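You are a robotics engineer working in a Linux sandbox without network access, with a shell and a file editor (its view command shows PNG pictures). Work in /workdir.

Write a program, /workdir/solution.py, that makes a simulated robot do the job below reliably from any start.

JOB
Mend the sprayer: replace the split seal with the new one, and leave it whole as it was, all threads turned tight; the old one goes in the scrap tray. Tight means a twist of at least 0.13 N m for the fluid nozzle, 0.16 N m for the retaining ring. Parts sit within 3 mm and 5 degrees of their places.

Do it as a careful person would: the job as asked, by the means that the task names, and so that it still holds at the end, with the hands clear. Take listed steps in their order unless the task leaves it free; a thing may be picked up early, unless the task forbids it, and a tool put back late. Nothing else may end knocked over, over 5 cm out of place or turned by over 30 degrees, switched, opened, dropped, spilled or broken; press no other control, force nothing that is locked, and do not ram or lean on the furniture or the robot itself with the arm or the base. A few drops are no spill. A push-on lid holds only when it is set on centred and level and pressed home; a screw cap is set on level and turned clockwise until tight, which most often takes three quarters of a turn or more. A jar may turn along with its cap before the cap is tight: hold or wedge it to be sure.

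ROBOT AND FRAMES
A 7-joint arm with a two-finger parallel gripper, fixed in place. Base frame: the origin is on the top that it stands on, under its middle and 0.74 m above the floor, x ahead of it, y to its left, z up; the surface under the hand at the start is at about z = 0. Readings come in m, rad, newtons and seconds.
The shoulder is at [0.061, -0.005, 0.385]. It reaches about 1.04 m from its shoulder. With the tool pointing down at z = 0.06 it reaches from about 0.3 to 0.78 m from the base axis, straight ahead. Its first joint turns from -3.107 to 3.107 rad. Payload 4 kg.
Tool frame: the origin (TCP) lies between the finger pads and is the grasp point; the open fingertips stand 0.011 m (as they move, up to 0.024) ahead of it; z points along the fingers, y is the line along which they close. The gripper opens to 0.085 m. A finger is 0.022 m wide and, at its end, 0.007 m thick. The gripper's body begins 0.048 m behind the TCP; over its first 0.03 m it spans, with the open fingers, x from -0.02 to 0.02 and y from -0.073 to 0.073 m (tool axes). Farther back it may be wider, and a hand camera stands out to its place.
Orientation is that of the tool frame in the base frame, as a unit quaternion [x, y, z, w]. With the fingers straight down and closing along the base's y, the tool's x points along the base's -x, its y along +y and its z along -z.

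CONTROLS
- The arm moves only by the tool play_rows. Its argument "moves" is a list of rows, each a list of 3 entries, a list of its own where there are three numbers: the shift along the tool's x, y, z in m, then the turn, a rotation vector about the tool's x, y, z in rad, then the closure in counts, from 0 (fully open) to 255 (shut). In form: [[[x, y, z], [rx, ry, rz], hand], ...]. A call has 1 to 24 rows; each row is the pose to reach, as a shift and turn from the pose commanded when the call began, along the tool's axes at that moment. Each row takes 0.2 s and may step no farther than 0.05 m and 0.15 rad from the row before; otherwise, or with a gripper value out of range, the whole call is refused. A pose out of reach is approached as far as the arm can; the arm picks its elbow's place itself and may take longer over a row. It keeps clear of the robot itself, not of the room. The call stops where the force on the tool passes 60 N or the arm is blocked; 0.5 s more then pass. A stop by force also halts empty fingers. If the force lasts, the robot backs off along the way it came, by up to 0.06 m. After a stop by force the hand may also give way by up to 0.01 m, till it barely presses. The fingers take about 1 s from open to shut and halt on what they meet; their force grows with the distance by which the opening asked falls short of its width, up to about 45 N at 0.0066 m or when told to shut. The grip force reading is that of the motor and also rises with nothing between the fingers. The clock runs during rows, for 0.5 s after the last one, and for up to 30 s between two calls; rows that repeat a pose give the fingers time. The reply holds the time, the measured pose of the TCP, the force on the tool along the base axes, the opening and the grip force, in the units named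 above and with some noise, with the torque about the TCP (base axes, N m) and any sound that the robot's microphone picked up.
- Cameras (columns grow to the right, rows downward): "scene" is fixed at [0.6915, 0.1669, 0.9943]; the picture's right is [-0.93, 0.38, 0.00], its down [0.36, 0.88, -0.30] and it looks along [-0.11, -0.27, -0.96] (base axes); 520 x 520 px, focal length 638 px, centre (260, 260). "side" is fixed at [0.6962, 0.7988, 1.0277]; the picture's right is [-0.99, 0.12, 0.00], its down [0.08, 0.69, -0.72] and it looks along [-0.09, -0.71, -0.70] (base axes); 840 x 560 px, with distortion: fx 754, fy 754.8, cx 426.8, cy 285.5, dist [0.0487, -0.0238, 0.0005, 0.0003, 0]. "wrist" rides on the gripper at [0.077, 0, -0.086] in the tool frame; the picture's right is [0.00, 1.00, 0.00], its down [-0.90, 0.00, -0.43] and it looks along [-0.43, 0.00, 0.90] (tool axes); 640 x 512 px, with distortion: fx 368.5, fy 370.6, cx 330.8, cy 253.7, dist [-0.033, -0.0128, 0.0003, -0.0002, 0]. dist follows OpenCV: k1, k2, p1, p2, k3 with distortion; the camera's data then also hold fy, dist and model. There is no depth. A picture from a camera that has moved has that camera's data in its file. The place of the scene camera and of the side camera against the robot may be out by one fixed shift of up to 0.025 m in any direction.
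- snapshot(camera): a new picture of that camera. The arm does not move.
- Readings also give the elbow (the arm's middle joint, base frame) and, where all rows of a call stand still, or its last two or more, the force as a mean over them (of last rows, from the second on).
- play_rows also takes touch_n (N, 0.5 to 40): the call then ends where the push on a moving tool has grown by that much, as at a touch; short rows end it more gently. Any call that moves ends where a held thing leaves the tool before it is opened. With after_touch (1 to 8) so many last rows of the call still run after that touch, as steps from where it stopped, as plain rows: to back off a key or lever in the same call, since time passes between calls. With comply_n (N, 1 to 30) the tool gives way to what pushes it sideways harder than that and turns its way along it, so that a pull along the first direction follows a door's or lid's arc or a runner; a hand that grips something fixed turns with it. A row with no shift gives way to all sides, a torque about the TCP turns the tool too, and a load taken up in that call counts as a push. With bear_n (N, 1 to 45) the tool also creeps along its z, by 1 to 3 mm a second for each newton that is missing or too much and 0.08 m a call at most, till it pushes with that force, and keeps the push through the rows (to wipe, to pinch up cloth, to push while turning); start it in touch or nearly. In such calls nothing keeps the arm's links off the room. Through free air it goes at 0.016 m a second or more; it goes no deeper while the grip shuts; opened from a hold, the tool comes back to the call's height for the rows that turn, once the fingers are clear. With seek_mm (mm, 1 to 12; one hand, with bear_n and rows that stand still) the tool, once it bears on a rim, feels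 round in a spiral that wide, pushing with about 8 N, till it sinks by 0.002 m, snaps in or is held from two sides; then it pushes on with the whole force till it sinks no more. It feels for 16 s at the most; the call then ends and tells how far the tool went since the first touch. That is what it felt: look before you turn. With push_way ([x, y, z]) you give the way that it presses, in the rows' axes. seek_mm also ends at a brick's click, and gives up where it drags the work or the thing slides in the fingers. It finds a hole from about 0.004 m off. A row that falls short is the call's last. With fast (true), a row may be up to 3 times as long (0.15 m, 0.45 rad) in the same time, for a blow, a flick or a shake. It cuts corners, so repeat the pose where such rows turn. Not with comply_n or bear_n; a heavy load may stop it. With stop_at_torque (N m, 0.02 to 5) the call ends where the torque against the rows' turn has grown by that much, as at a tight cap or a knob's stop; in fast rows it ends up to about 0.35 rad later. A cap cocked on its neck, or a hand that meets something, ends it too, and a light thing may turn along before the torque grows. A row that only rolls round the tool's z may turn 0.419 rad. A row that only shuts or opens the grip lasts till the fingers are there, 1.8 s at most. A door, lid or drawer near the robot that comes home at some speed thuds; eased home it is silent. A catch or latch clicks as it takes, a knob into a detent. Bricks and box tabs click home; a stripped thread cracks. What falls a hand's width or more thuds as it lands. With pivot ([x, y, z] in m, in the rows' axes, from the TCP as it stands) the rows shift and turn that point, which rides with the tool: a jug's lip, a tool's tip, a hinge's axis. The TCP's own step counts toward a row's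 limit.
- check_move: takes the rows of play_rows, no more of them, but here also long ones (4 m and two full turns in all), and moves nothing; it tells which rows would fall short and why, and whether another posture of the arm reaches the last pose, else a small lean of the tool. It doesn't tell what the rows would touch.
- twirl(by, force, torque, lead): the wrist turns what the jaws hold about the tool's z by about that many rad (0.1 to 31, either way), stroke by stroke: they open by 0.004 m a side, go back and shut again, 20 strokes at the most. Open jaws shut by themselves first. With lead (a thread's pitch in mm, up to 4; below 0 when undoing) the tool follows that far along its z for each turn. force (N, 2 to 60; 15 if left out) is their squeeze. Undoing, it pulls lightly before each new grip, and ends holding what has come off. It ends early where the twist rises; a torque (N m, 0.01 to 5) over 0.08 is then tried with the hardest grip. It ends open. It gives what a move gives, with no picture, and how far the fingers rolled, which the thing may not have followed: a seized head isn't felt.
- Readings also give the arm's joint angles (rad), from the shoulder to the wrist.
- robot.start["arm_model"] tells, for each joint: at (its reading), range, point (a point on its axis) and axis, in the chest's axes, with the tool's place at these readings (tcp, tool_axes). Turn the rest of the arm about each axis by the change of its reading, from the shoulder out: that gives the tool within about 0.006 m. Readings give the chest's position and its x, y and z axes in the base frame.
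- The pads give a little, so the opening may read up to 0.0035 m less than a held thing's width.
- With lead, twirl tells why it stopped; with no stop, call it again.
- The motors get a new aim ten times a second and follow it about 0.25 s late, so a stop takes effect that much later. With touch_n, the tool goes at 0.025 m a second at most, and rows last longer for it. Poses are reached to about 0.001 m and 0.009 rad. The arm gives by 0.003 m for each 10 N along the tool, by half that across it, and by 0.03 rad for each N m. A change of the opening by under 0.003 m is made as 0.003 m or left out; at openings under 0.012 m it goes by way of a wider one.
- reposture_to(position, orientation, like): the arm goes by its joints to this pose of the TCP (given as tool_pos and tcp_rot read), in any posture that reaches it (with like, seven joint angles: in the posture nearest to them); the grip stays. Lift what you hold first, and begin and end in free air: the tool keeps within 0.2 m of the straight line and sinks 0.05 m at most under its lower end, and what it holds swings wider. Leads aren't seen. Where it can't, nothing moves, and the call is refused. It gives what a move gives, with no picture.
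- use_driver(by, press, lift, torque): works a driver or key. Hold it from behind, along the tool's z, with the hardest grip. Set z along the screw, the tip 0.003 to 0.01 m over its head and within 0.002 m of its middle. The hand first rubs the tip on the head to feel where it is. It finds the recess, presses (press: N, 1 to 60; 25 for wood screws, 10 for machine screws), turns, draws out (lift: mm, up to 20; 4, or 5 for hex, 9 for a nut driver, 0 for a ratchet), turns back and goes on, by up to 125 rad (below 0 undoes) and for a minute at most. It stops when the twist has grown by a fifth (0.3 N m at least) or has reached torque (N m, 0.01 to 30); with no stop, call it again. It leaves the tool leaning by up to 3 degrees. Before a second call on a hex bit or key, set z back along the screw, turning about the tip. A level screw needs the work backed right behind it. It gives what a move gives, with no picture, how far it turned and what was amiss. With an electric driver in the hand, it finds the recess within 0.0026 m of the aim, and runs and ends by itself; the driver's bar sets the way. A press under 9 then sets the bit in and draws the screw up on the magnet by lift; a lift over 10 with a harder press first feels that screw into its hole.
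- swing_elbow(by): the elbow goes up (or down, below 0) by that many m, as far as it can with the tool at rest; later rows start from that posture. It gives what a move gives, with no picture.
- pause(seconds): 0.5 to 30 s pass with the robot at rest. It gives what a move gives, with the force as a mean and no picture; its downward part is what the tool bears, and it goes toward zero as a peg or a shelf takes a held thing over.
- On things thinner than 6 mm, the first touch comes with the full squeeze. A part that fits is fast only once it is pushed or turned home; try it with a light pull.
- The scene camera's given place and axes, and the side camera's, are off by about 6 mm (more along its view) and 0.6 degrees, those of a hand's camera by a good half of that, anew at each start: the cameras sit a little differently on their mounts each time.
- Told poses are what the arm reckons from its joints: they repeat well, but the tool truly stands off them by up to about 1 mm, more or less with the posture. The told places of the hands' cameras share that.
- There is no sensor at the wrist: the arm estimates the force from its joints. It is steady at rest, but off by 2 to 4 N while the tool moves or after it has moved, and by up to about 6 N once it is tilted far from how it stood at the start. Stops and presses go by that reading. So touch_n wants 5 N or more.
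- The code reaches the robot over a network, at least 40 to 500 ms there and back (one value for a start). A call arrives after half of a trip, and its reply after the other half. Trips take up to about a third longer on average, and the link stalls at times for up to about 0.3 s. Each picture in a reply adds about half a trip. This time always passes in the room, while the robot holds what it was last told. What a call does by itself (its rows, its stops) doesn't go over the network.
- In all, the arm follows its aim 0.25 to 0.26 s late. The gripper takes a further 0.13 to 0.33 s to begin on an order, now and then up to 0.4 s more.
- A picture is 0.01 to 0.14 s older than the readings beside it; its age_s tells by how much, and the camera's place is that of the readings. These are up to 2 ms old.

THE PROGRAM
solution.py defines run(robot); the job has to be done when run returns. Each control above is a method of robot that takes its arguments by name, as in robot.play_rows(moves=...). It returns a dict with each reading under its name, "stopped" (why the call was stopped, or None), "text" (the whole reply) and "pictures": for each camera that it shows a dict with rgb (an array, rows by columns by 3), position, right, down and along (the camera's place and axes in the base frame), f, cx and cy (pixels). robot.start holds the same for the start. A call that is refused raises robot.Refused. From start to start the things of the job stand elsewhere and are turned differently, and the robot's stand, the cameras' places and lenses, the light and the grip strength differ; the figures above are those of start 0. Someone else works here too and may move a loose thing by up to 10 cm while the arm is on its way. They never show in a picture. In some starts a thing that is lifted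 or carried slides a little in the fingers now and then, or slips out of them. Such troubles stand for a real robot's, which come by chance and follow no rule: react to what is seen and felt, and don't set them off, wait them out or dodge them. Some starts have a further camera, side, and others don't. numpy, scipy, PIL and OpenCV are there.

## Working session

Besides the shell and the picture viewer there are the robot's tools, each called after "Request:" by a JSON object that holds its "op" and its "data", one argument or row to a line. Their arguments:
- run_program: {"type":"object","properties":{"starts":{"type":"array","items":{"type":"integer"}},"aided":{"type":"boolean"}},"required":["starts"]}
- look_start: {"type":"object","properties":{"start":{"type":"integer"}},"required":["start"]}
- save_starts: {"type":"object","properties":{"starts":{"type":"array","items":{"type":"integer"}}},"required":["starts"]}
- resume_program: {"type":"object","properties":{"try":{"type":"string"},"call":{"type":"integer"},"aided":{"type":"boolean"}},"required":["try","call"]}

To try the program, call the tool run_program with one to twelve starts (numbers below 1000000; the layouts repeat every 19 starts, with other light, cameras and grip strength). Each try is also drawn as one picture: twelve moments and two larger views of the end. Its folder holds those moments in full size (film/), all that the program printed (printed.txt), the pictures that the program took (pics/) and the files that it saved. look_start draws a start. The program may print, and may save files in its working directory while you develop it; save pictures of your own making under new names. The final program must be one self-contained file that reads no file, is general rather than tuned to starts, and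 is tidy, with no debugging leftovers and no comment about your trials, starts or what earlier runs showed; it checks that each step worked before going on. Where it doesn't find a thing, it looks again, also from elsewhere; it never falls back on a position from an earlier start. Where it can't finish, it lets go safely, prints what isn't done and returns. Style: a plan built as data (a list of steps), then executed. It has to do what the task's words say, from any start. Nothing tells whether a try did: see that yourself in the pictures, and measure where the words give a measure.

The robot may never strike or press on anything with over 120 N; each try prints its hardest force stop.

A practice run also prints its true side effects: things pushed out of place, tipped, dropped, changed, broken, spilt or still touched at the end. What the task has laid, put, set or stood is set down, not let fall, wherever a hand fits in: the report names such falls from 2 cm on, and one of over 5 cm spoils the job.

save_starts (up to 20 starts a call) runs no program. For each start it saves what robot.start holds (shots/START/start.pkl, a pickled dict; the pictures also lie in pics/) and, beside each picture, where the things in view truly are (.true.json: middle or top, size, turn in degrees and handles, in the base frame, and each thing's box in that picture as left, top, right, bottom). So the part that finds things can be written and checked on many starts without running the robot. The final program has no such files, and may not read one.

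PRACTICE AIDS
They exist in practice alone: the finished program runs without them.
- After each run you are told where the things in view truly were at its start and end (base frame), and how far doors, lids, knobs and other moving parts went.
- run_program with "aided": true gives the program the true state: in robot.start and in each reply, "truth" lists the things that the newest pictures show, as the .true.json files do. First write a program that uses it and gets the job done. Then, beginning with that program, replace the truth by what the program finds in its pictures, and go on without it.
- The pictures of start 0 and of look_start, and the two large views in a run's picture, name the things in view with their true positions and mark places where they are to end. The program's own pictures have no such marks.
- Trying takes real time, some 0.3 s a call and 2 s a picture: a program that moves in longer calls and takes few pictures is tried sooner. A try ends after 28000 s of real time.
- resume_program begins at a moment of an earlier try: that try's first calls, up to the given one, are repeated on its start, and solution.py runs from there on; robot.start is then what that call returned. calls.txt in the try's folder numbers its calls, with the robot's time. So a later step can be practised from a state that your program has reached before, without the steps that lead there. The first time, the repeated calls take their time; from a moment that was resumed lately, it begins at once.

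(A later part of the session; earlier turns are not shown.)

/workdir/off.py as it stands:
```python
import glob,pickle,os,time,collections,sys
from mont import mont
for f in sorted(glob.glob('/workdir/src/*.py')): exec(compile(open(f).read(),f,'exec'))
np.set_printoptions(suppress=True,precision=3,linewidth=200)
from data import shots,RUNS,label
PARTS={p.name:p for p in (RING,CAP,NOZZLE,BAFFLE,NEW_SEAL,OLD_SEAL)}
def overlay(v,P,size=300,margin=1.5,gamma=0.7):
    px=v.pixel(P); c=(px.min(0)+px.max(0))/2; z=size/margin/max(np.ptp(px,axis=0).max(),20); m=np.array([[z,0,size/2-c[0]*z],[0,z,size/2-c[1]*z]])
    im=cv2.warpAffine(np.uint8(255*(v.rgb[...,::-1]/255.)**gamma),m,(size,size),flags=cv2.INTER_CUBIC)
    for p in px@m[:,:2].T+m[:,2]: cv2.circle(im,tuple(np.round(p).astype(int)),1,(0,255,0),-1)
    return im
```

```bash
cd /workdir && cat src/30_arm.py src/40_bench.py
```

```text
# ---------------------------------------------------------------- moving the arm

SHOULDER = np.array([0.06, 0.0, 0.385])
UPPER_ARM, FOREARM, WRIST_TO_TCP = 0.421, 0.314, 0.31
WRIST_REACH, WRIST_BEND = (0.258, 0.70), 1.95
LOW, HIGH = 0.195, 0.34  # heights of travel: over the gun, and over everything
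ROWS, STILL = 22, [[0, 0, 0], [0, 0, 0]]


def bearing(place):
    """The direction from the arm's first axis to a place."""
    return np.arctan2(place[1] - SHOULDER[1], place[0] - SHOULDER[0])


class Pose(NamedTuple):
    """The TCP's place, the direction of the tool's x, and how far the fingers lean that way."""

    place: np.ndarray
    heading: float
    lean: float = 0.0

    @property
    def turn(self):
        return Rot.from_euler("ZXY", [self.heading, np.pi, self.lean])

    def at(self, z):
        return self._replace(place=np.r_[self.place[:2], z])

    def upright(self, z):
        return self._replace(lean=0.0).at(z).within_reach()

    def raised(self, by):
        return self.at(self.place[2] + by)

    @property
    def wrist(self):
        """The wrist's place, from the shoulder."""
        return self.place - self.turn.apply(WRIST_TO_TCP * UP) - SHOULDER

    def within_reach(self):
        """The same pose, shifted toward or away from the arm as far as it needs that."""
        wrist = self.wrist
        limits = np.sqrt(np.maximum(np.square(WRIST_REACH) - wrist[2] ** 2, 0.23 ** 2))
        share = np.clip(np.hypot(*wrist[:2]), *limits) / np.hypot(*wrist[:2])
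        return self._replace(place=self.place + (share - 1) * wrist[:2] @ LEVEL)

    def is_in_reach(self):
        if apart(self.within_reach().place, self.place) > 1e-6:
            return False
        wrist, span = self.wrist, np.linalg.norm(self.wrist)
        slope = np.arcsin(wrist[2] / span) - np.arccos(
            (span ** 2 + FOREARM ** 2 - UPPER_ARM ** 2) / (2 * span * FOREARM))
        forearm = way(bearing(wrist + SHOULDER)) * np.cos(slope) + UP * np.sin(slope)
        return forearm @ self.turn.apply(UP) > np.cos(WRIST_BEND)


def facing(place, z, roll=0.0):
    """The upright pose at height z over a place, rolled by this much from its bearing."""
    return Pose(place, bearing(place) + roll).at(z)


def arc(start, goal, step):
    """Poses in short steps from one pose to another, round the arm's first axis."""
    first, last = (np.array([apart(pose.place, SHOULDER), bearing(pose.place), pose.place[2],
                             pose.heading, pose.lean]) for pose in (start, goal))
    change = np.abs(last - first)
    length = np.linalg.norm(change[:3] * [1, max(first[0], last[0]), 1])
    count = int(max(length / step, change[3] / 0.13) + change[4] / 0.1) + 1
    poses = [Pose(SHOULDER + out * way(angle), heading, lean).at(z)
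             for out, angle, z, heading, lean in np.linspace(first, last, count + 1)[1:]]
    return [pose.within_reach() for pose in poses] if change[4] > 0.05 else poses


class Arm:
    """The robot's controls, with moves in the base frame."""

    def __init__(self, robot):
        self.robot, self.reading, self.closure, self.span = robot, robot.start, 0, 0.0
        self.aim = self.measured  # the commanded place and turn, as far as they are known

    @property
    def measured(self):
        return np.array(self.reading["tool_pos"]), Rot.from_quat(self.reading["tcp_rot"])

    @property
    def opening(self):
        return self.reading["width"]

    @property
    def joints(self):
        return self.reading["joint angles"]

    @property
    def pose(self):
        place, turn = self.measured
        _, y, z = turn.as_matrix().T
        roughly = bearing(place) + self.joints[4] + self.joints[6]
        heading = roughly + wrap(np.arctan2(y[0], -y[1]) - roughly)
        return Pose(place, heading, np.arctan2(z @ way(heading), -z[2]))

    def call(self, control, may_stop=False, **arguments):
        """Use a control; returns why it stopped early, where that is allowed."""
        try:
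            self.reading = getattr(self.robot, control)(**arguments)
        except self.robot.Refused as refusal:
            raise Setback(f"the robot refused: {refusal}") from refusal
        self.aim, stopped = self.measured, self.reading["stopped"]
        if stopped and (not may_stop or "left the tool" in stopped):
            raise Setback(stopped)
        return stopped

    def play(self, rows, may_stop=False, **guards):
        """Play (shift, turn) rows. The arm scatters round its aim, so that is kept track of."""
        place, turn = self.aim
        moves = [[np.asarray(shift).tolist(), np.asarray(rotation).tolist(), self.closure]
                 for shift, rotation in rows]
        stopped = self.call("play_rows", may_stop or bool(guards), moves=moves, **guards)
        place, turn = place + turn.apply(moves[-1][0]), turn * Rot.from_rotvec(moves[-1][1])
        miss, tilt = self.aim[0] - place, (turn.inv() * self.aim[1]).as_rotvec()
        if not stopped and np.linalg.norm(miss) < 0.0025 and np.linalg.norm(tilt) < 0.03:
            self.aim = place + 0.3 * miss, turn * Rot.from_rotvec(0.3 * tilt)
        return stopped

    def move(self, goal, step=0.04, within=0.003, **guards):
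        """Move to a pose; returns whether a guard ended the move."""
        for _ in range(6):
            poses, back = arc(self.pose, goal, step), self.aim[1].inv()
            rows = [(back.apply(pose.place - self.aim[0]), (back * pose.turn).as_rotvec())
                    for pose in poses[:ROWS]]
            if self.play(rows + rows[-1:], **guards):
                return True
            miss = np.linalg.norm(self.pose.place - goal.place)
            if len(poses) <= ROWS and (guards or miss < within):
                return False
        if miss > 0.003:
            raise Setback("the arm can't get to a pose")
        return False

    def rise(self, z):
        """Go straight up to this height."""
        if z > self.pose.place[2] + 0.004:
            self.move(self.pose.at(z).within_reach(), 0.025)

    def stand_clear(self, z=LOW):
        """Go up over the gun, point the fingers straight down, and go on up to this height."""
        self.rise(LOW)
        if abs(self.pose.lean) > 0.05:
            self.move(self.pose.upright(self.pose.place[2]))
        self.rise(z)

    def lower(self, goal, step=0.002):
        """Go down to a pose till something is touched; returns how far above it that was."""
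        self.move(goal, step, touch_n=6)
        return self.pose.place[2] - goal.place[2]

    def roll(self, angle, pitch=0.0, **guards):
        """Roll clockwise about the fingers' axis, following a thread of this pitch."""
        angles = np.linspace(0, angle, int(abs(angle) / 0.39) + 2)[1:]
        return self.play([(a * pitch / (2 * np.pi) * UP, a * UP) for a in angles], **guards)

    def open(self, width=WIDE_OPEN):
        self.closure = int(np.clip(255 * (1 - width / WIDE_OPEN), 0, 255))
        self.play([STILL], may_stop=True)

    def squeeze(self):
        self.open(0.0)
        self.span = self.opening

    def holds_on(self):
        """Whether the fingers are still on what they last shut on."""
        return self.closure == 255 and self.opening > self.span - 0.005

    def straighten(self):
        """Bring the elbow up over the line from the shoulder to the tool, and unwind the wrist."""
        self.stand_clear(0.39)
        pose = facing(SHOULDER + 0.48 * way(bearing(self.pose.place)), 0.39)
        self.move(pose._replace(heading=self.pose.heading))
        self.call("reposture_to", position=pose.place.tolist(),
                  orientation=pose.turn.as_quat().tolist(),
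                  like=[float(pose.heading), 0.6, 0, 1.3, 0, 1.24, 0])

    def ease_posture(self):
        if self.joints[5] < 0 or abs(self.joints[4]) > 1.8:
            self.straighten()
        elif abs(self.joints[2]) > 0.6:
            self.call("swing_elbow", True, by=0.3)

    def picture(self, camera="wrist"):
        return self.robot.snapshot(camera=camera)["pictures"][camera]


# ---------------------------------------------------------------- what stands where

TRAY = "scrap tray"
CELL, TALL = 0.01, 0.28  # of the bench's map; the height allowed for what isn't known
HOVER = 0.045  # the hand looks at a thing from this far over its grasp
GAPE = 0.02    # and is this much wider open than the thing
SKIM = 0.04    # a thing is carried this far over the tray's floor
LEANS = np.radians([0, -8, 8, -16, 16, -24, 24, 32, 40, 48])
LEAN_RANGE = (-0.7, 1.0)  # beyond it the camera or the wrist meets the bench
ROLLS = np.radians(np.arange(-150, 151, 15))


def hand_points(opening):
    """Points all through the hand and wrist, in the tool frame."""
    return np.concatenate([lattice(*[np.linspace(*span, 5) for span in box])
                           for box in np.r_[finger_boxes(opening), HAND_BOXES]])


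def grasp_pose(part, place, heading, lean=0.0):
    """The pose in which the lowest bit of the pads holds a part that stands at this place."""
    turn, tip = Pose(place, heading, lean).turn, tip_reach(part.width)
    contact = turn.apply([-0.007 * np.clip(lean / 0.3, -1, 1), 0, tip - 0.004])
    depth = tip * np.cos(lean) + 0.011 * abs(np.sin(lean))
    return Pose(place - contact, heading, lean).at(place[2] + part.hold - tip + depth)


class Bench:
    """The gun, the last known places of the loose things, and a map of the bare bench top."""

    def __init__(self, gun):
        self.gun, self.level, self.places = gun, gun.place[2], {}
        self.on_gun = {RING, CAP, NOZZLE, BAFFLE, OLD_SEAL}  # the parts that are or may be there
        self.fallen = set()  # the parts of which it isn't known where and how they lie
        self.cells = lattice(np.arange(-0.3, 1.2, CELL), np.arange(-1.1, 1.1, CELL), self.level)
        self.cells = self.cells.reshape(-1, round(2.2 / CELL), 3)
        self.bare = np.zeros(self.cells.shape[:2], bool)
        self.low = self.gun_clearance(self.cells) < 0.02

    def seat(self, part):
        return self.gun.place + part.seat * UP

    def learn(self, view):
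        """Add to the map what a view from high up shows."""
        def patches(colour):
            shown = np.uint8(view.shows(self.cells, colour))
            return cv2.morphologyEx(shown, cv2.MORPH_OPEN, np.ones((3, 3))) > 0

        self.bare |= patches(SURELY_BENCH)
        self.low |= patches(TRAY_RED)
        tall = cv2.morphologyEx(np.uint8(~self.bare & ~self.low), cv2.MORPH_OPEN, np.ones((9, 9)))
        self.to_tall = CELL * np.float32(distance_transform_edt(tall == 0)
                                         - distance_transform_edt(tall))
        self.to_cover = CELL * np.float32(distance_transform_edt(self.bare))

    def read(self, layer, points):
        return sample(layer, (points - self.cells[0, 0])[..., [1, 0]] / CELL)

    def gun_clearance(self, points):
        x, y, z = np.moveaxis((points - self.gun.place) @ self.gun.turn.as_matrix(), -1, 0)
        head = [*BARE_HEAD, *(part.section.max(0) + [0, part.seat] for part in self.on_gun)]
        return np.min([np.maximum(np.hypot(x, y) - radius, z - top) for radius, top in head]
                      + [np.max([x0 - x, x - x1, y0 - y, y - y1, z - top], 0)
                         for (x0, x1), (y0, y1), (_, top) in GUN_BOXES], 0)

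    def loose_clearance(self, points, but=()):
        """The distance of points from the loose things other than these."""
        gaps = [np.ones(points.shape[:-1])]
        for thing, place in self.places.items():
            radius, height = (0.08, TRAY_RIM) if thing is TRAY else thing.section.max(0)
            if thing not in but:
                gaps.append(np.maximum(apart(points, place) - radius,
                                       points[..., 2] - place[2] - height))
        return np.min(gaps, 0)

    def tall_clearance(self, points):
        return np.maximum(self.read(self.to_tall, points), points[..., 2] - TALL)

    def is_hidden(self, part, place, view):
        """Whether the gun or another part is known to be at this place or in front of it."""
        sight = np.linspace(place + 0.006 * UP, view.place, 60)
        others = self.loose_clearance(sight, but=(part, TRAY))
        return np.minimum(self.gun_clearance(sight), others).min() < 0.005

    def ground(self, place):
        """The point under a place on the stand's plate, on the tray's floor or on the bench."""
        x, y, _ = self.gun.turn.inv().apply(place - self.gun.place)
        (x0, x1), (y0, y1), (_, top) = mm(*STAND_PLATE)
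        in_tray = TRAY in self.places and apart(place, self.places[TRAY]) < 0.055
        height = top if x0 < x < x1 and y0 < y < y1 else TRAY_FLOOR * in_tray
        return np.r_[place[:2], self.level + height]

    def lookout(self, place):
        """The nearest place over which the hand is well away from all that is tall or unknown."""
        free = np.r_[self.cells[self.to_tall > 0.12], [self.gun.place]]
        return free[apart(free, place).argmin()]

    def is_open(self, start, goal):
        """Whether the way between two poses leads past all that is tall."""
        points = hand_points(WIDE_OPEN)[::3]
        return all(self.tall_clearance(pose.place + pose.turn.apply(points)).min() > 0.015
                   for pose in arc(start, goal, 0.03))

    def costs(self, poses, opening, but=()):
        """The cost of each of these poses that the hand can come down to, with the pose."""
        points = hand_points(opening)
        for pose in poses:
            if pose.is_in_reach() and pose.at(LOW).is_in_reach():
                hand = pose.place + pose.turn.apply(points)
                to_gun, to_tall = self.gun_clearance(hand).min(), self.tall_clearance(hand).min()
                gap = min(to_gun, self.loose_clearance(hand, but).min())
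                cramp = max(0.015 - gap, 0) + 0.2 * max(0.03 - to_tall, 0)
                roll, lean = abs(pose.heading - bearing(pose.place)), abs(pose.lean)
                if to_gun > -0.003 and to_tall > -0.03:
                    yield 150 * cramp + 0.1 * roll + (0.5 + lean * (1 + roll)) * (lean > 0), pose

    def grasps(self, part, place, leans, rolls, but=()):
        poses = (grasp_pose(part, place, bearing(place) + roll, lean)
                 for lean, roll in itertools.product(leans, rolls))
        return self.costs(poses, part.width + GAPE, (part, *but))

    def approach(self, part, place, leans=LEANS, but=()):
        """The cost and pose of the best way to hold a part that stands at a place."""
        return min(self.grasps(part, place, leans, ROLLS, but), key=itemgetter(0),
                   default=(np.inf, None))

    def views_round(self, place):
        """Three poses for close looks at a place, from sides as far apart as there is room for."""
        poses = [facing(place, place[2] + 0.1, roll)._replace(lean=lean)
                 for lean, roll in itertools.product(LEANS, ROLLS)]
        choices = list(self.costs(poses, WIDE_OPEN))
        return [min(choices, key=lambda choice: choice[0] + abs(choice[1].heading - heading))[1]
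                for heading in bearing(place) + np.array([2.1, 0, -2.1]) if choices]

    def righting(self, part, lie):
        """The pose to grip a lying part in, and the lean in which it is then most upright."""
        axis, choices = lie.turn.apply(UP), []
        along = wrap(np.arctan2(axis[1], axis[0]) - bearing(lie.place) + np.array([0, np.pi]))
        rolls = np.r_[along[abs(along) < 2.7], ROLLS]
        place = lie.place + (part.width / 2 - 0.006 + tip_reach(part.width) - part.hold) * UP
        for cost, pose in self.grasps(part, place, np.linspace(*LEAN_RANGE, 18), rolls):
            upright = pose.lean + np.arctan2(axis @ way(pose.heading), axis[2])
            lean, askew = np.clip(upright, *LEAN_RANGE), abs(axis @ way(pose.heading + np.pi / 2))
            choices.append((cost + 6 * abs(upright - lean) + 40 * askew, pose, lean))
        if not choices:
            raise Setback(f"the hand can't get at the fallen {part.name}")
        return min(choices, key=itemgetter(0))[1:]

    def way_into_tray(self, part, start):
        """A pose beside the tray from which to skim over its rim, and the one to let go in."""
        cost, pose = self.approach(part, self.places[TRAY], but=(TRAY,))
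        if pose is None:
            raise Setback("the scrap tray is out of reach")
        sides = (pose._replace(place=pose.place + SKIM * UP + 0.11 * way(angle))
                 for angle in np.arange(0, 2 * np.pi, 0.4))
        choices = [(cost, pose.raised(SKIM)), *self.costs(sides, part.width, but=(part, TRAY))]
        return min(choices, key=lambda each: each[0] + 10 * apart(each[1].place, start))[1], pose

    def free_spot(self, part, lean=0.0):
        """A bare place near the gun with room all round, and the pose to put a part there."""
        spots = self.cells[::2, ::2].reshape(-1, 3)
        out = apart(spots, SHOULDER)
        lacks = [0.04 - self.read(self.to_cover, spots), 0.13 - self.read(self.to_tall, spots),
                 0.075 - self.gun_clearance(spots), 0.075 - self.loose_clearance(spots),
                 0.34 - out, out - 0.63]
        costs = apart(spots, self.gun.place) + 8 * np.maximum(lacks, 0).sum(0)
        best = np.argsort(costs)[:240:4] if lean else np.argsort(costs)[:3]
        choices = [(*self.approach(part, spots[k], [lean]), k) for k in best]
        cost, pose, k = min(choices, key=lambda choice: choice[0] + 5 * costs[choice[2]])
        if pose is None:
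            raise Setback(f"there is no room to put the {part.name} down")
        return spots[k], pose
```

```bash
cd /workdir && cat src/50_look.py src/60_work.py src/70_plan.py
```

```text
# ---------------------------------------------------------------- looking round

class Scout:
    """Takes the hand about, and finds things with its camera."""

    def __init__(self, robot):
        self.arm = Arm(robot)
        self.fixed_cameras = [name for name in robot.start["pictures"] if name != "wrist"]
        self.rig = self.bench_tint = self.bench = None

    def look(self):
        view = View(self.arm.picture(), self.rig, self.arm.opening, self.bench_tint)
        if self.bench and view.hand_place[2] > HIGH - 0.01:
            self.bench.learn(view)
        return view

    def travel(self, goal):
        """Go to a pose: directly if it is close by, or else up, upright across, and down."""
        arm, z = self.arm, goal.place[2]
        turn = (arm.pose.turn.inv() * goal.turn).magnitude()
        if apart(arm.pose.place, goal.place) < 0.02 and turn < 0.2:
            arm.rise(z)
        else:
            z = max(z, LOW)
            arm.stand_clear()
            arm.ease_posture()
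            start = arm.pose.upright(max(arm.pose.place[2], z))
            if not (self.bench and self.bench.is_open(start, goal.upright(z))):
                z = max(z, HIGH)
            arm.rise(z)
            arm.move(goal.upright(z))
            if goal.place[2] < LOW and (z > LOW or goal.lean):
                arm.move(goal.at(LOW))
        arm.move(goal, 0.025)

    def search(self, sightings, near=None):
        """Sightings by the wrist camera: round a place, where fixed cameras hint, then all over."""
        def places():
            if near is not None:
                yield near
            for camera in self.fixed_cameras:
                yield from (hint.place for hint in sightings(View(self.arm.picture(camera)))[:2])
            if self.bench:
                yield from self.bench.gun.place + 0.3 * way(np.arange(0, 2 * np.pi, 1.3))
            else:
                yield self.arm.robot.start["tool_pos"]

        for place, roll in ((place, roll) for place in places() for roll in (0, 2.1, -2.1)):
            lookout = self.bench.lookout(place) if self.bench else place
            self.travel(facing(np.array(lookout), HIGH, roll).within_reach())
            yield from sightings(self.look())

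    def survey(self):
        """Find the gun, calibrate the wrist camera on it and map the bench round it."""
        self.bench = self.bench_tint = None
        self.arm.open()
        self.arm.straighten()
        self.rig = rig_from_pads(self.arm.picture(), self.arm.reading)
        gun = next(self.search(gun_sightings), None)
        if gun is None:
            raise Setback("the gun is nowhere to be seen")
        shots = []
        for z, roll in ((HIGH, 0), (HIGH, 1.25), (HIGH, 2.5), (0.18, 2.1), (0.18, 0), (0.18, -2.1),
                        (HIGH, -2.5), (HIGH, -1.25)):
            pose = facing(gun.place, z, roll)
            self.arm.move(pose.at(self.arm.pose.place[2]))
            self.arm.move(pose)
            shots.append((self.arm.picture(), self.arm.reading))
        self.rig, gun = calibrate(self.rig, shots, gun)
        views = [View(picture, self.rig, WIDE_OPEN) for picture, _ in shots]
        self.bench_tint = np.median([view.usual_tint for view in views], 0)
        self.bench = Bench(gun)
        for view in views:
            self.bench.learn(view)

    def loose_sightings(self, view, part):
        """Where a part is seen standing off the gun."""
        fits = upright_sightings(view, part, self.bench.level, BENCH_TOP, STAND_GREEN, TRAY_RED)
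        fits = [fit._replace(place=self.bench.ground(fit.place)) for fit in fits]
        return [fit for fit in fits if not self.bench.is_hidden(part, fit.place, view)]

    def inspect(self, part, place):
        """Follow a part from this place till the hand hovers over it; returns its grasp."""
        self.arm.open(part.width + GAPE)
        for _ in range(4):
            _, pose = self.bench.approach(part, place)
            if pose is None:
                return None
            self.travel(pose.raised(HOVER))
            view = self.look()
            fit = fit_part(view, part, place, 0.004)
            if not is_seen(view, part, fit):
                fit = next(iter(self.loose_sightings(view, part)), None)
            if fit is None:
                return None
            self.bench.places[part] = fit.place
            if apart(fit.place, place) < 0.004:
                return grasp_pose(part, fit.place, pose.heading, pose.lean)
            place = fit.place
        return None

    def find(self, part):
        """Find a part that stands on the bench and hover over it; returns its grasp."""
        last = self.bench.places.get(part)
        found = self.search(lambda view: self.loose_sightings(view, part), last)
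        for place in itertools.chain([] if last is None else [last], (fit.place for fit in found)):
            pose = self.inspect(part, place)
            if pose:
                return pose
        self.bench.fallen.add(part)
        raise Setback(f"the {part.name} is not found standing within reach")

    def lumps(self, view, part):
        """What in a view might be this part, standing or lying, and isn't another one."""
        bench = self.bench
        others = [fit.place for other in bench.places.keys() - {TRAY, part, *bench.fallen}
                  for fit in self.loose_sightings(view, other)[:1]
                  if apart(fit.place, bench.places[other]) < 0.12]
        found = self.loose_sightings(view, part) + lump_sightings(view, part, bench.level)
        return [lump for lump in found if bench.read(bench.to_tall, lump.place) > 0.015
                and not bench.is_hidden(part, lump.place, view)
                and all(apart(lump.place, other) > 0.02 for other in others)]

    def examine(self, part, place):
        """How a part lies near this place, by close views; None if it isn't there."""
        views = []
        for pose in self.bench.views_round(place):
            self.travel(pose)
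            views.append(self.look())
        lumps = [lump.place for view in views for lump in self.lumps(view, part)
                 if apart(lump.place, place) < 0.035]
        lie = lumps and fit_lying(views, part, self.bench.ground(np.median(lumps, 0)))
        return lie if lie and lie.score > 0.72 * part.plain else None

    def find_fallen(self, part):
        """Find a part on the bench in whatever way it lies."""
        self.arm.open()
        tried = []
        for lump in self.search(lambda view: self.lumps(view, part), self.bench.places.get(part)):
            if sum(apart(lump.place, place) < 0.015 for place in tried) < 2:
                tried.append(lump.place)
                lie = self.examine(part, lump.place)
                if lie:
                    self.bench.places[part] = lie.place
                    return lie
        raise Setback(f"the {part.name} is nowhere to be seen")

    def find_tray(self):
        found = self.search(lambda view: tray_sightings(view, self.bench.level),
                            self.bench.places.get(TRAY))
        for tray in found:
            if tray.score > 0.9:
                self.bench.places[TRAY] = tray.place
                return
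        raise Setback("the scrap tray is nowhere to be seen")

    def views_of_head(self):
        """Two close views of the gun's head, from opposite sides."""
        first, second = (facing(self.bench.gun.place, 0.172, roll * np.pi) for roll in (0.5, -0.5))
        if self.arm.pose.heading < bearing(first.place):
            first, second = second, first
        self.arm.open()
        self.travel(first)
        view = self.look()
        self.arm.move(second)
        return view, self.look()

    def height_on_gun(self, part):
        """How far over its seat a part shows on the gun."""
        seat = self.bench.seat(part)
        fits = [fit_part(view, part, seat + 0.002 * UP, 0.005, UP[None])
                for view in self.views_of_head()]
        if np.mean([fit.score for fit in fits]) < part.plain - 0.1:
            return np.inf
        return np.mean([fit.place[2] for fit in fits]) - seat[2]

    def cap_error(self):
        """The angle from the gun's long axis to the line of the cap's horns."""
        yaw = horn_yaw(self.views_of_head(), self.bench.seat(CAP))
        return wrap(yaw - self.bench.gun.turn.as_rotvec()[2], np.pi)


# ---------------------------------------------------------------- the work

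STROKE = 5.0  # how far the wrist turns a part in one grip


class Mender(Scout):
    """Handles the parts."""

    def __init__(self, robot):
        super().__init__(robot)
        self.held = self.offset = None  # the loose part in the hand, and its place there

    def release(self):
        self.held = None
        self.arm.open(self.arm.opening + GAPE)

    def grip(self, part, pose):
        """Go down to a pose and shut the fingers; returns whether the part is between them."""
        if self.arm.lower(pose, 0.005) > 0.002:
            raise Setback(f"the fingers met something on their way to the {part.name}")
        self.arm.move(pose, within=0.0008)
        self.arm.squeeze()
        return abs(self.arm.opening - part.width) < 0.006

    def fit_in_hand(self, view, reach):
        """The held part's place in the tool frame, within reach of its last, and its score."""
        place = view.hand_place + view.hand_turn.apply(self.offset)
        fit = fit_part(view, self.held, place, reach, way(self.arm.pose.heading)[None])
        return view.hand_turn.inv().apply(fit.place - view.hand_place), fit.score

    def has_slid(self):
        view = self.look()
        (near, near_score), (best, score) = (self.fit_in_hand(view, r) for r in (0.0002, 0.005))
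        offset = best if score > near_score + 0.04 else near
        return score < self.held.plain - 0.12 or np.linalg.norm(offset - self.offset) > 0.0009

    def stroke(self, part, turned, angle, **guards):
        """Grip a threaded part afresh, when it is turned so far from tight, and turn it on."""
        pose = facing(self.bench.seat(part), self.bench.seat(part)[2] + part.hold, angle / 2)
        pose = pose.raised(turned / (2 * np.pi) * part.pitch)
        self.arm.open(part.width + 0.008)
        self.arm.roll(self.arm.pose.heading - pose.heading)
        self.arm.move(pose, within=0.001)
        self.arm.squeeze()
        return self.arm.roll(angle, part.pitch, **guards)

    def lift_off(self, part):
        """Undo a part and lift it off the gun; returns False if it isn't there."""
        if part not in self.bench.on_gun:
            return False
        seat, has_fallen = self.bench.seat(part), part in self.bench.fallen
        pose = facing(seat, seat[2] + part.hold)
        self.arm.open(WIDE_OPEN if has_fallen else part.width + GAPE)
        self.travel(pose.at(LOW if has_fallen else max(pose.place[2] + 0.02, 0.165)))
        if self.grip(part, pose):
            for turned in np.arange(0, THREAD, STROKE) if part.pitch else ():
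                self.stroke(part, turned, -STROKE)
            if self.arm.move(self.arm.pose.raised(0.012), 0.003, touch_n=10):
                raise Setback(f"the {part.name} doesn't come off")
            self.held = part
            self.bench.fallen.discard(part)
        else:
            self.release()
            self.bench.fallen.add(part)
        self.bench.on_gun.discard(part)
        self.arm.rise(LOW)
        return self.held is not None

    def stand_up(self, part):
        """If a part has fallen, find it and turn it over till it stands."""
        for _ in range(5):
            if part not in self.bench.fallen:
                return
            lie = self.find_fallen(part)
            if lie.turn.apply(UP)[2] > 0.99:
                self.bench.fallen.discard(part)
                return
            pose, lean = self.bench.righting(part, lie)
            self.arm.open(part.width + 1.5 * GAPE)
            self.travel(pose.raised(HOVER))
            self.grasp(part, pose)
            self.arm.rise(LOW)
            self.park(lean)
        raise Setback(f"the {part.name} doesn't stand up")

    def grasp(self, part, pose):
        if not (self.grip(part, pose) or part in self.bench.fallen and self.arm.opening > 0.006):
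            raise Setback(f"the fingers missed the {part.name}")
        self.held = part

    def pick(self, part):
        """Pick a part up from the bench."""
        self.grasp(part, self.locate(part))
        place, turn = self.arm.measured
        self.offset = turn.inv().apply(self.bench.places[part] - place) * [1, 0, 1]
        self.offset, _ = self.fit_in_hand(self.look(), 0.003)
        self.arm.rise(LOW)

    def set_down(self, pose):
        """Lower the held part from its hover till it stands, and let go."""
        if self.arm.lower(pose.raised(-0.006), 0.003) > 0.035:
            raise Setback(f"something is in the way of the {self.held.name}")
        self.release()
        self.arm.move(pose.raised(HOVER), 0.025)

    def park(self, lean=None):
        """Put the held part on a free spot of the bench, with the hand in this lean or as it is."""
        part, lean = self.held, self.arm.pose.lean if lean is None else lean
        spot, pose = self.bench.free_spot(part, lean if abs(lean) > 0.05 else 0.0)
        self.bench.places[part] = spot
        self.travel(pose.raised(HOVER))
        self.set_down(pose)
        view = self.look()
        fit = fit_part(view, part, spot, 0.004)
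        if is_seen(view, part, fit):
            self.bench.places[part] = fit.place
        else:
            self.bench.fallen.add(part)

    def mount(self, part):
        """Lower the held part onto the gun till it rests on its seat or its thread."""
        seat = self.bench.seat(part)
        pose = Pose(seat, bearing(seat))
        pose = pose._replace(place=seat - pose.turn.apply(self.offset))
        entry = pose.raised(part.entry - part.seat + 0.004)
        self.travel(entry.raised(0.008))
        if self.has_slid():
            raise Setback(f"the {part.name} has slid in the fingers")
        self.arm.move(entry, within=0.0006)
        highest = 0.002 + (0.001 + part.pitch * THREAD / (2 * np.pi)) * (part.pitch > 0)
        for attempt in range(3):
            self.arm.lower((self.arm.pose if attempt else pose).at(pose.place[2] - 0.004))
            if self.arm.pose.place[2] - pose.place[2] < highest:
                self.held = None
                self.bench.on_gun.add(part)
                del self.bench.places[part]
                return
            if attempt == 0:
                self.arm.play([STILL] * 4, bear_n=10, seek_mm=3)
        self.bench.fallen.add(part)
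        raise Setback(f"the {part.name} doesn't go on")

    def screw_tight(self, part):
        """Run the mounted part down its thread, and turn it till it has twice borne its twist."""
        self.arm.move(self.arm.pose.raised(0.0005))
        self.arm.roll(STROKE / 2, part.pitch)
        for left in np.arange(THREAD - STROKE / 2, STROKE, -STROKE):
            if self.stroke(part, left, STROKE, stop_at_torque=0.4):
                break
        borne = 0
        for _ in range(24):
            self.stroke(part, STROKE / 2, STROKE / 2)
            twist = self.arm.reading["torque"][2]
            self.arm.open(part.width + 0.008)
            borne += twist - self.arm.reading["torque"][2] > part.tight + 0.02
            if borne == 2:
                return
        raise Setback(f"the {part.name} doesn't get tight")

    def lies_in_tray(self, part):
        faint = replace(part, colour=NOT_RED, plain=0.8 * part.plain)
        return bool(upright_sightings(self.look(), faint, self.bench.places[TRAY][2], TRAY_RED))

    # The steps of the plan.

    def locate(self, part):
        self.stand_up(part)
        return self.find(part)

    def take_off(self, part):
        if self.lift_off(part):
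            self.park()
        self.stand_up(part)

    def scrap(self, part):
        if not self.lift_off(part):
            self.find_tray()
            self.travel(facing(self.bench.places[TRAY], LOW).within_reach())
            if self.lies_in_tray(part):
                return
            self.pick(part)
        for _ in range(3):
            side, pose = self.bench.way_into_tray(part, self.arm.pose.place)
            self.travel(side)
            self.arm.move(pose.raised(SKIM), 0.025)
            if self.look().share(circle(0.04, 0.003, self.bench.places[TRAY])[0], TRAY_RED) > 0.72:
                break
            self.find_tray()
        else:
            raise Setback("the scrap tray is not where it seemed")
        self.bench.places[part] = self.bench.places[TRAY]
        self.set_down(pose)
        if not self.lies_in_tray(part):
            raise Setback(f"the {part.name} doesn't show in the tray")

    def put_on(self, part):
        self.take_off(part)
        self.pick(part)
        while abs(self.arm.pose.lean) > 0.05:
            self.park()
            self.pick(part)
        self.mount(part)
        if part.pitch:
            self.screw_tight(part)
        self.release()
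        if self.height_on_gun(part) > 0.002:
            raise Setback(f"the {part.name} doesn't sit on its seat")

    def align_cap(self):
        """Turn the cap by its horns till they lie along the gun."""
        seat, yaw = self.bench.seat(CAP), self.bench.gun.turn.as_rotvec()[2]
        for _ in range(4):
            error = self.cap_error()
            if abs(error) < np.radians(1.5):
                return
            pose = facing(seat, seat[2] + 0.0488, wrap(yaw + error / 2 - bearing(seat), np.pi))
            start, end = (pose._replace(heading=pose.heading + s * error / 2) for s in (1, -1))
            self.arm.open(0.035)
            self.travel(start.raised(0.012))
            self.arm.lower(start, 0.005)
            self.arm.move(start, within=0.0008)
            self.arm.squeeze()
            self.arm.move(end)
            self.arm.open(0.035)
        raise Setback("the cap's horns don't stay along the gun")

    def close_head(self):
        """Screw the ring on over the cap, whose horns have to stay along the gun."""
        self.take_off(RING)
        self.align_cap()
        self.put_on(RING)
        if abs(self.cap_error()) > np.radians(3.5):
            raise Setback("the cap has turned with the ring")

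    def withdraw(self):
        self.arm.open()
        self.arm.stand_clear(HIGH)

    def recover(self):
        """Get the hand empty and clear after a setback."""
        if self.held and self.arm.holds_on():
            self.arm.rise(LOW)
            self.park()
        elif self.held:
            self.bench.places[self.held] = self.arm.pose.at(self.bench.level).place
            self.bench.fallen.add(self.held)
            if apart(self.arm.pose.place, self.bench.gun.place) < 0.04:
                self.bench.on_gun.add(self.held)
        self.release()
        self.arm.rise(LOW)


# ---------------------------------------------------------------- the plan

PLAN = [
    ("find the gun", Mender.survey),
    ("find the new seal", Mender.locate, NEW_SEAL),
    ("find the scrap tray", Mender.find_tray),
    ("take off the retaining ring", Mender.take_off, RING),
    ("take off the air cap", Mender.take_off, CAP),
    ("take off the fluid nozzle", Mender.take_off, NOZZLE),
    ("take off the air baffle", Mender.take_off, BAFFLE),
    ("put the split seal in the scrap tray", Mender.scrap, OLD_SEAL),
    ("put on the new seal", Mender.put_on, NEW_SEAL),
    ("put on the air baffle", Mender.put_on, BAFFLE),
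    ("screw the fluid nozzle on tight", Mender.put_on, NOZZLE),
    ("put on the air cap", Mender.put_on, CAP),
    ("line up the cap and screw the retaining ring on tight", Mender.close_head),
    ("take the hand away", Mender.withdraw),
]
ATTEMPTS = 6


def works(what, action, *arguments):
    try:
        action(*arguments)
    except Setback as setback:
        print(f"Setback ({what}): {setback}")
        return False
    return True


def run(robot):
    mender = Mender(robot)
    for number, (what, action, *arguments) in enumerate(PLAN):
        for _ in range(ATTEMPTS):
            if works(what, action, mender, *arguments):
                break
            any(works("clear the hand", mender.recover) for _ in range(ATTEMPTS))
        else:
            works("take the hand away", mender.withdraw)
            print("Not done:", "; ".join(step[0] for step in PLAN[number:]))
            return
    print("The sprayer is mended.")
```

```bash
cd /workdir && cat dev.py ed.py exd.py exc.py build.sh ends.py; ls runs | tail -40
```

```text
# ================= development logging (not part of the final program)
import pickle as _pk, sys as _sys, traceback as _tb, builtins as _bi
np.set_printoptions(suppress=True, precision=4, linewidth=220)
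_LOG = None; _K = {}; _M = [None]; _N = [0, 0]; _T = [0.0]
def L(*a):
    _bi.print('%6.1f #%d' % (_T[0], _N[0]), *a, file=_LOG, flush=True)
def print(*a):
    L('PRINT', *a); _bi.print('%.0f' % _T[0], *[str(x)[:150] for x in a])
def _tr(n):
    t = _K.get(n)
    return None if t is None else (t.get('centre', t.get('top')), t.get('yaw'), t.get('tilt'))
class _Proxy:
    def __init__(s, r):
        s._r = r; s.start = r.start; s.Refused = r.Refused; s._last = r.start; s._ref = None; s._upd(r.start)
    def _upd(s, rep):
        m = _M[0]; held = m.held.name if m and m.held else None
        for t in rep.get('truth', []):
            c = np.array(t.get('centre', t.get('top'))); k = _K.get(t['name'])
            if t['name'] == held and 'tool_pos' in rep:
                o = Rot.from_quat(rep['tcp_rot']).inv().apply(c - rep['tool_pos']) * 1000
                if s._ref is None or s._ref[0] != held: s._ref = held, o
                if np.abs(o - s._ref[1]).max() > 1.8: L('SLID', held, (o - s._ref[1]).round(1), t['tilt'], c); s._ref = held, o
            elif k is not None and t['name'] != held and np.linalg.norm(k['c'] - c) > 0.016: L('MOVED', t['name'], k['c'], c, t.get('tilt'))
            _K[t['name']] = dict(t, c=c, when=_N[0])
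        if not held: s._ref = None
    def __getattr__(s, name):
        def f(**kw):
            _N[0] += 1
            rep = getattr(s._r, name)(**kw)
            if name == 'snapshot':
                m = _M[0]; pic = dict(rep['pictures'][kw['camera']]); _N[1] += 1
                _pk.dump((pic, {k: v for k, v in s._last.items() if k not in ('pictures', 'text')}, rep.get('truth', []), m and m.held and m.held.name), open('p%04d.pkl' % _N[0], 'wb'))
            else:
                s._last = rep; _T[0] = rep['clock']
                extra = {k: v for k, v in kw.items() if k != 'moves'}
                L('  .', name[:5], len(kw.get('moves', [])), extra or '', rep['tool_pos'], 'F', rep['ft_force'], 'Tz', rep['torque'][2], 'w', rep['width'], 'j', rep['joint angles'][2::4], (rep['stopped'] or '')[:110])
                if name in ('twirl',) or 'seek_mm' in kw or 'sound' in rep['text'] or 'heard' in rep['text']:
                    skip = ('clock', 'tool_pos', 'tcp_rot', 'ft_force', 'torque:', 'width', 'grasp_force', 'joint angles', 'elbow', 'chest', 'mean', 'joints')
                    L('   |', ' | '.join(l for l in rep['text'].split('\n') if not l.startswith(skip)))
            s._upd(rep)
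            return rep
        return f
def _short(x):
    if isinstance(x, Part): return x.name
    if isinstance(x, Pose): return 'P(%s h%.3f l%.2f)' % (x.place, x.heading, x.lean)
    if isinstance(x, Sighting): return 'S(%s %.2f%s)' % (x.place, x.score, '' if x.turn is UPRIGHT else ' ax%s' % x.turn.apply(UP).round(2))
    if isinstance(x, (list, tuple)): return '[' + ', '.join(map(_short, x)) + ']'
    if isinstance(x, (View, Scout, Bench)): return ''
    if isinstance(x, float): return '%.4f' % x
    return str(x)
def _wrap(owner, name):
    g = owner[name] if isinstance(owner, dict) else getattr(owner, name)
    def f(*a, **k):
        r = g(*a, **k); p = [x for x in a if isinstance(x, Part)] or ([CAP] if 'cap' in name else [a[0].held] if 'in_hand' in name else [])
        L(name, ' '.join(map(_short, a)), '->', _short(r), _tr(p[0].name) if p else '')
        return r
    if isinstance(owner, dict): owner[name] = f
    else: setattr(owner, name, f)
for _n in ('fit_in_hand', 'height_on_gun', 'cap_error', 'inspect', 'mount', 'loose_sightings', 'grip', 'set_down', 'lumps', 'examine'): _wrap(Mender, _n)
for _n in ('gun_sightings', 'tray_sightings', 'is_seen'): _wrap(globals(), _n)
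_wrap(Bench, 'way_into_tray'); _wrap(Bench, 'free_spot'); _wrap(Bench, 'righting')
_works = works
def works(what, action, *a):
    if a and isinstance(a[0], Mender): _M[0] = a[0]
    L('STEP', what); r = _works(what, action, *a); m = _M[0]
    if m.bench:
        _pk.dump((tuple(m.rig), tuple(m.bench.gun), m.bench_tint, m.bench.bare, m.bench.low), open('cal.pkl', 'wb'))
        if what == 'find the gun': L('GUN', m.bench.gun.place, np.degrees(m.bench.gun.turn.as_rotvec()[2]), m.bench.gun.score, _tr('air cap'))
    return r
_share = View.share
def _sh(self, pts, *c):
    r = _share(self, pts, *c)
    if c == (TRAY_RED,) and len(pts) == 200: L("TRAYSHARE", "%.2f" % r, "%.2f" % self.sees(pts).mean())
    return r
View.share = _sh
_run = run
def run(robot):
    global _LOG
    _LOG = open('log.txt', 'w')
    try: _run(_Proxy(robot))
    except Exception: L(_tb.format_exc()); _bi.print(_tb.format_exc()[-900:])
    for n in _K: L('END', n, _tr(n))
def sub(p,a,b):
    p='/workdir/'+p; s=open(p).read(); assert a in s,(p,a); open(p,'w').write(s.replace(a,b,1))
def between(p,a,b,new):
    p='/workdir/'+p; s=open(p).read(); i=s.index(a); j=s.index(b,i) if b else len(s); open(p,'w').write(s[:i]+new+s[j:])

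# ---- practice only: let parts fall at random points of a carry
_left = [4]; _rng = [None]; RATE = 0.8
_play = Arm.play
def _drop_play(self, rows, may_stop=False, **guards):
    m = _M[0]
    if m and m.held and self.closure == 255 and not guards and _left[0] > 0:
        shifts = np.array([np.zeros(3)] + [np.asarray(r[0], float) for r in rows])
        steps = np.linalg.norm(np.diff(shifts, axis=0), axis=1)
        places = self.aim[0] + self.aim[1].apply(shifts[1:])
        odds = steps * RATE * np.where(apart(places, m.bench.gun.place) < 0.004, 0.3, np.where(m.bench.gun_clearance(places * [1, 1, 0]) < 0.03, 3.0, 0.4)) * (places[:, 2] > 0.06)
        hits = np.flatnonzero(_rng[0].random(len(steps)) < odds)
        if len(hits):
            k = hits[0]; _left[0] -= 1
            wide = int(255 * (1 - (self.opening + 0.008) / WIDE_OPEN))
            rows = (list(rows) + list(rows[-1:]) * 4)[:min(k + 3, 24)]
            moves = [[np.asarray(s).tolist(), np.asarray(r).tolist(), wide if i >= k - 1 else 255] for i, (s, r) in enumerate(rows)]
            self.closure = wide
            self.call('play_rows', True, moves=moves); self.call('pause', seconds=1.5)
            L('DROP', m.held.name, m.bench.gun.turn.inv().apply(places[k] - m.bench.gun.place))
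            self.robot.snapshot(camera='wrist'); self.robot.snapshot(camera='scene')
            t = _K.get(m.held.name); L('FRESH', t.get('when') and _N[0] - t['when'])
            L('LANDED', m.held.name, m.bench.gun.turn.inv().apply(t['c'] - m.bench.gun.place), t['tilt'], t['c'])
            raise Setback('left the tool (made to)')
    return _play(self, rows, may_stop, **guards)
Arm.play = _drop_play
_run2 = run
def run(robot):
    _rng[0] = np.random.default_rng(int(np.asarray(robot.start['pictures']['scene']['rgb']).sum()))
    _run2(robot)

def run(robot):
    a = Arm(robot); _bi.print(a.joints, robot.start['arm_model'] if 'arm_model' in robot.start else '')
    a.open(); a.stand_clear(0.39); _bi.print(a.pose, a.joints)
    b0 = bearing(a.pose.place)
    for out, b in ((0.48, b0), (0.55, b0), (0.48, b0 * 0.7), (0.48, b0 * 0.4)):
        pose = facing(SHOULDER + out * way(b), 0.39)
        a.move(pose._replace(heading=a.pose.heading - bearing(a.pose.place) + b)); _bi.print('at', a.pose, a.joints)
        for like in ([float(pose.heading), 0.6, 0, 1.3, 0, 1.24, 0], None):
            try:
                kw = dict(like=like) if like else {}
                a.call("reposture_to", position=pose.place.tolist(), orientation=pose.turn.as_quat().tolist(), **kw); _bi.print('ok', like, a.joints); return
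            except Setback as e: _bi.print('refused', like, e)
#!/bin/bash
# usage: build.sh [dev files...]
cd /workdir; cat src/*.py "$@" > solution.py; python -c "import ast;ast.parse(open('solution.py').read())"; wc -l solution.py
import sys,glob,re
for d in sorted(glob.glob('/workdir/runs/%s_start*'%sys.argv[1]),key=lambda d:int(d.split('start')[1])):
    L=open(d+'/log.txt').read().split('\n')
    print(d.split('/')[-1],[re.sub(r'.*PRINT (Setback )?','',l)[:95] for l in L if 'PRINT' in l and 'made to' not in l][:9])
017_start47
017_start48
017_start49
017_start50
018_start40
018_start43
018_start45
018_start50
018_start51
018_start52
018_start53
018_start54
018_start55
018_start56
019_start50
020_start100
020_start101
020_start102
020_start103
020_start104
020_start105
020_start106
020_start107
020_start108
020_start109
020_start110
020_start111
021_start110
021_start112
021_start113
021_start114
021_start115
021_start116
021_start117
021_start118
021_start119
021_start120
021_start121
021_start123
022_start121
```

```bash
cd /workdir && cat runs/022_start121/printed.txt | head -40; cat runs/022_start121/log.txt | head -60; cat lg.py g4.py
```

```text
[1.707, 0.525, 0.037, 1.372, -0.019, 1.246, 1.475] {'at': [1.70606, 0.52482, 0.0363, 1.37096, -0.01885, 1.24617, 1.47428], 'range': [[-3.05433, 3.05433], [-2.19911, 2.19911], [-3.05433, 3.05433], [0.03491, 2.53073], [-3.05433, 3.05433], [-2.04204, 2.04204], [-3.05433, 3.05433]], 'point': [[0.06, 0.0, -0.1283], [0.0653, 0.0007, 0.0], [0.0574, 0.106, 0.1821], [0.0369, 0.2098, 0.3641], [0.0112, 0.4057, 0.2975], [0.0012, 0.5057, 0.2637], [0.0011, 0.5056, 0.0962]], 'axis': [[0.0, 0.0, 1.0], [-0.9909, -0.1349, 0.0], [0.0676, -0.4965, -0.8654], [-0.9944, -0.1037, -0.0182], [0.0926, -0.9432, 0.3189], [-0.9952, -0.0978, -0.0003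], [-0.0003, 0.0, 1.0]], 'slides': [False, False, False, False, False, False, False], 'tcp': [0.0012, 0.5056, -0.0458], 'tool_axes': [[-1.0, -0.0015, -0.0003], [-0.0015, 1.0, 0.0], [0.0003, 0.0, -1.0]]}
Pose(place=array([0.0013, 0.5054, 0.3901]), heading=np.float64(3.143592652923127), lean=np.float64(0.0)) [1.665, 0.496, -0.033, 1.255, 0.016, 1.393, 1.447]
at Pose(place=array([0.0046, 0.4769, 0.3901]), heading=np.float64(3.1435926549231246), lean=np.float64(-2.0000039999925156e-06)) [1.482, 0.447, -0.319, 1.358, 0.14, 1.356, 1.34]
refused [1.6864238801425777, 0.6, 0, 1.3, 0, 1.24, 0] the robot refused: it found no way there; nothing moved
ok None [1.415, 0.464, -0.429, 1.353, 0.188, 1.368, -0.155]
from off import *
import re
def cal(d):
    rig,gun,tint,bare,low=pickle.load(open(d+'/cal.pkl','rb')); return Rig(*rig),Sighting(*gun),tint
def shot(d,n):
    pic,last,T,held=pickle.load(open('%s/p%04d.pkl'%(d,n),'rb')); rig,gun,tint=cal(d)
    v=View(pic,rig,last['width'],tint); v.T={t['name']:t for t in T}; v.last=last; v.held=held; v.gun=gun; return v
def calls(d,pat): return [int(l.split()[1][1:]) for l in open(d+'/log.txt') if re.search(pat,l) and l.split()[1][0]=='#']
def crop(v,c,half=60,size=300,g=0.7):
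    px=v.pixel(np.array(c)); z=size/2/half; m=np.array([[z,0,size/2-px[0]*z],[0,z,size/2-px[1]*z]])
    return cv2.warpAffine(np.uint8(255*(v.rgb[...,::-1]/255.)**g),m,(size,size),flags=cv2.INTER_CUBIC)
from lg import *
import sys
d=sys.argv[1]; ims=[]
for n in map(int,sys.argv[2:]):
    pic=pickle.load(open('%s/p%04d.pkl'%(d,n),'rb'))[0]; im=cv2.resize(pic['rgb'][...,::-1],(640,512)); cv2.putText(im,str(n),(5,20),0,0.6,(0,0,255),2); ims.append(im)
if len(ims)%2: ims.append(ims[0]*0)
cv2.imwrite('v/g4.png',np.vstack([np.hstack(ims[i:i+2]) for i in range(0,len(ims),2)]))cat: runs/022_start121/log.txt: No such file or directory
```

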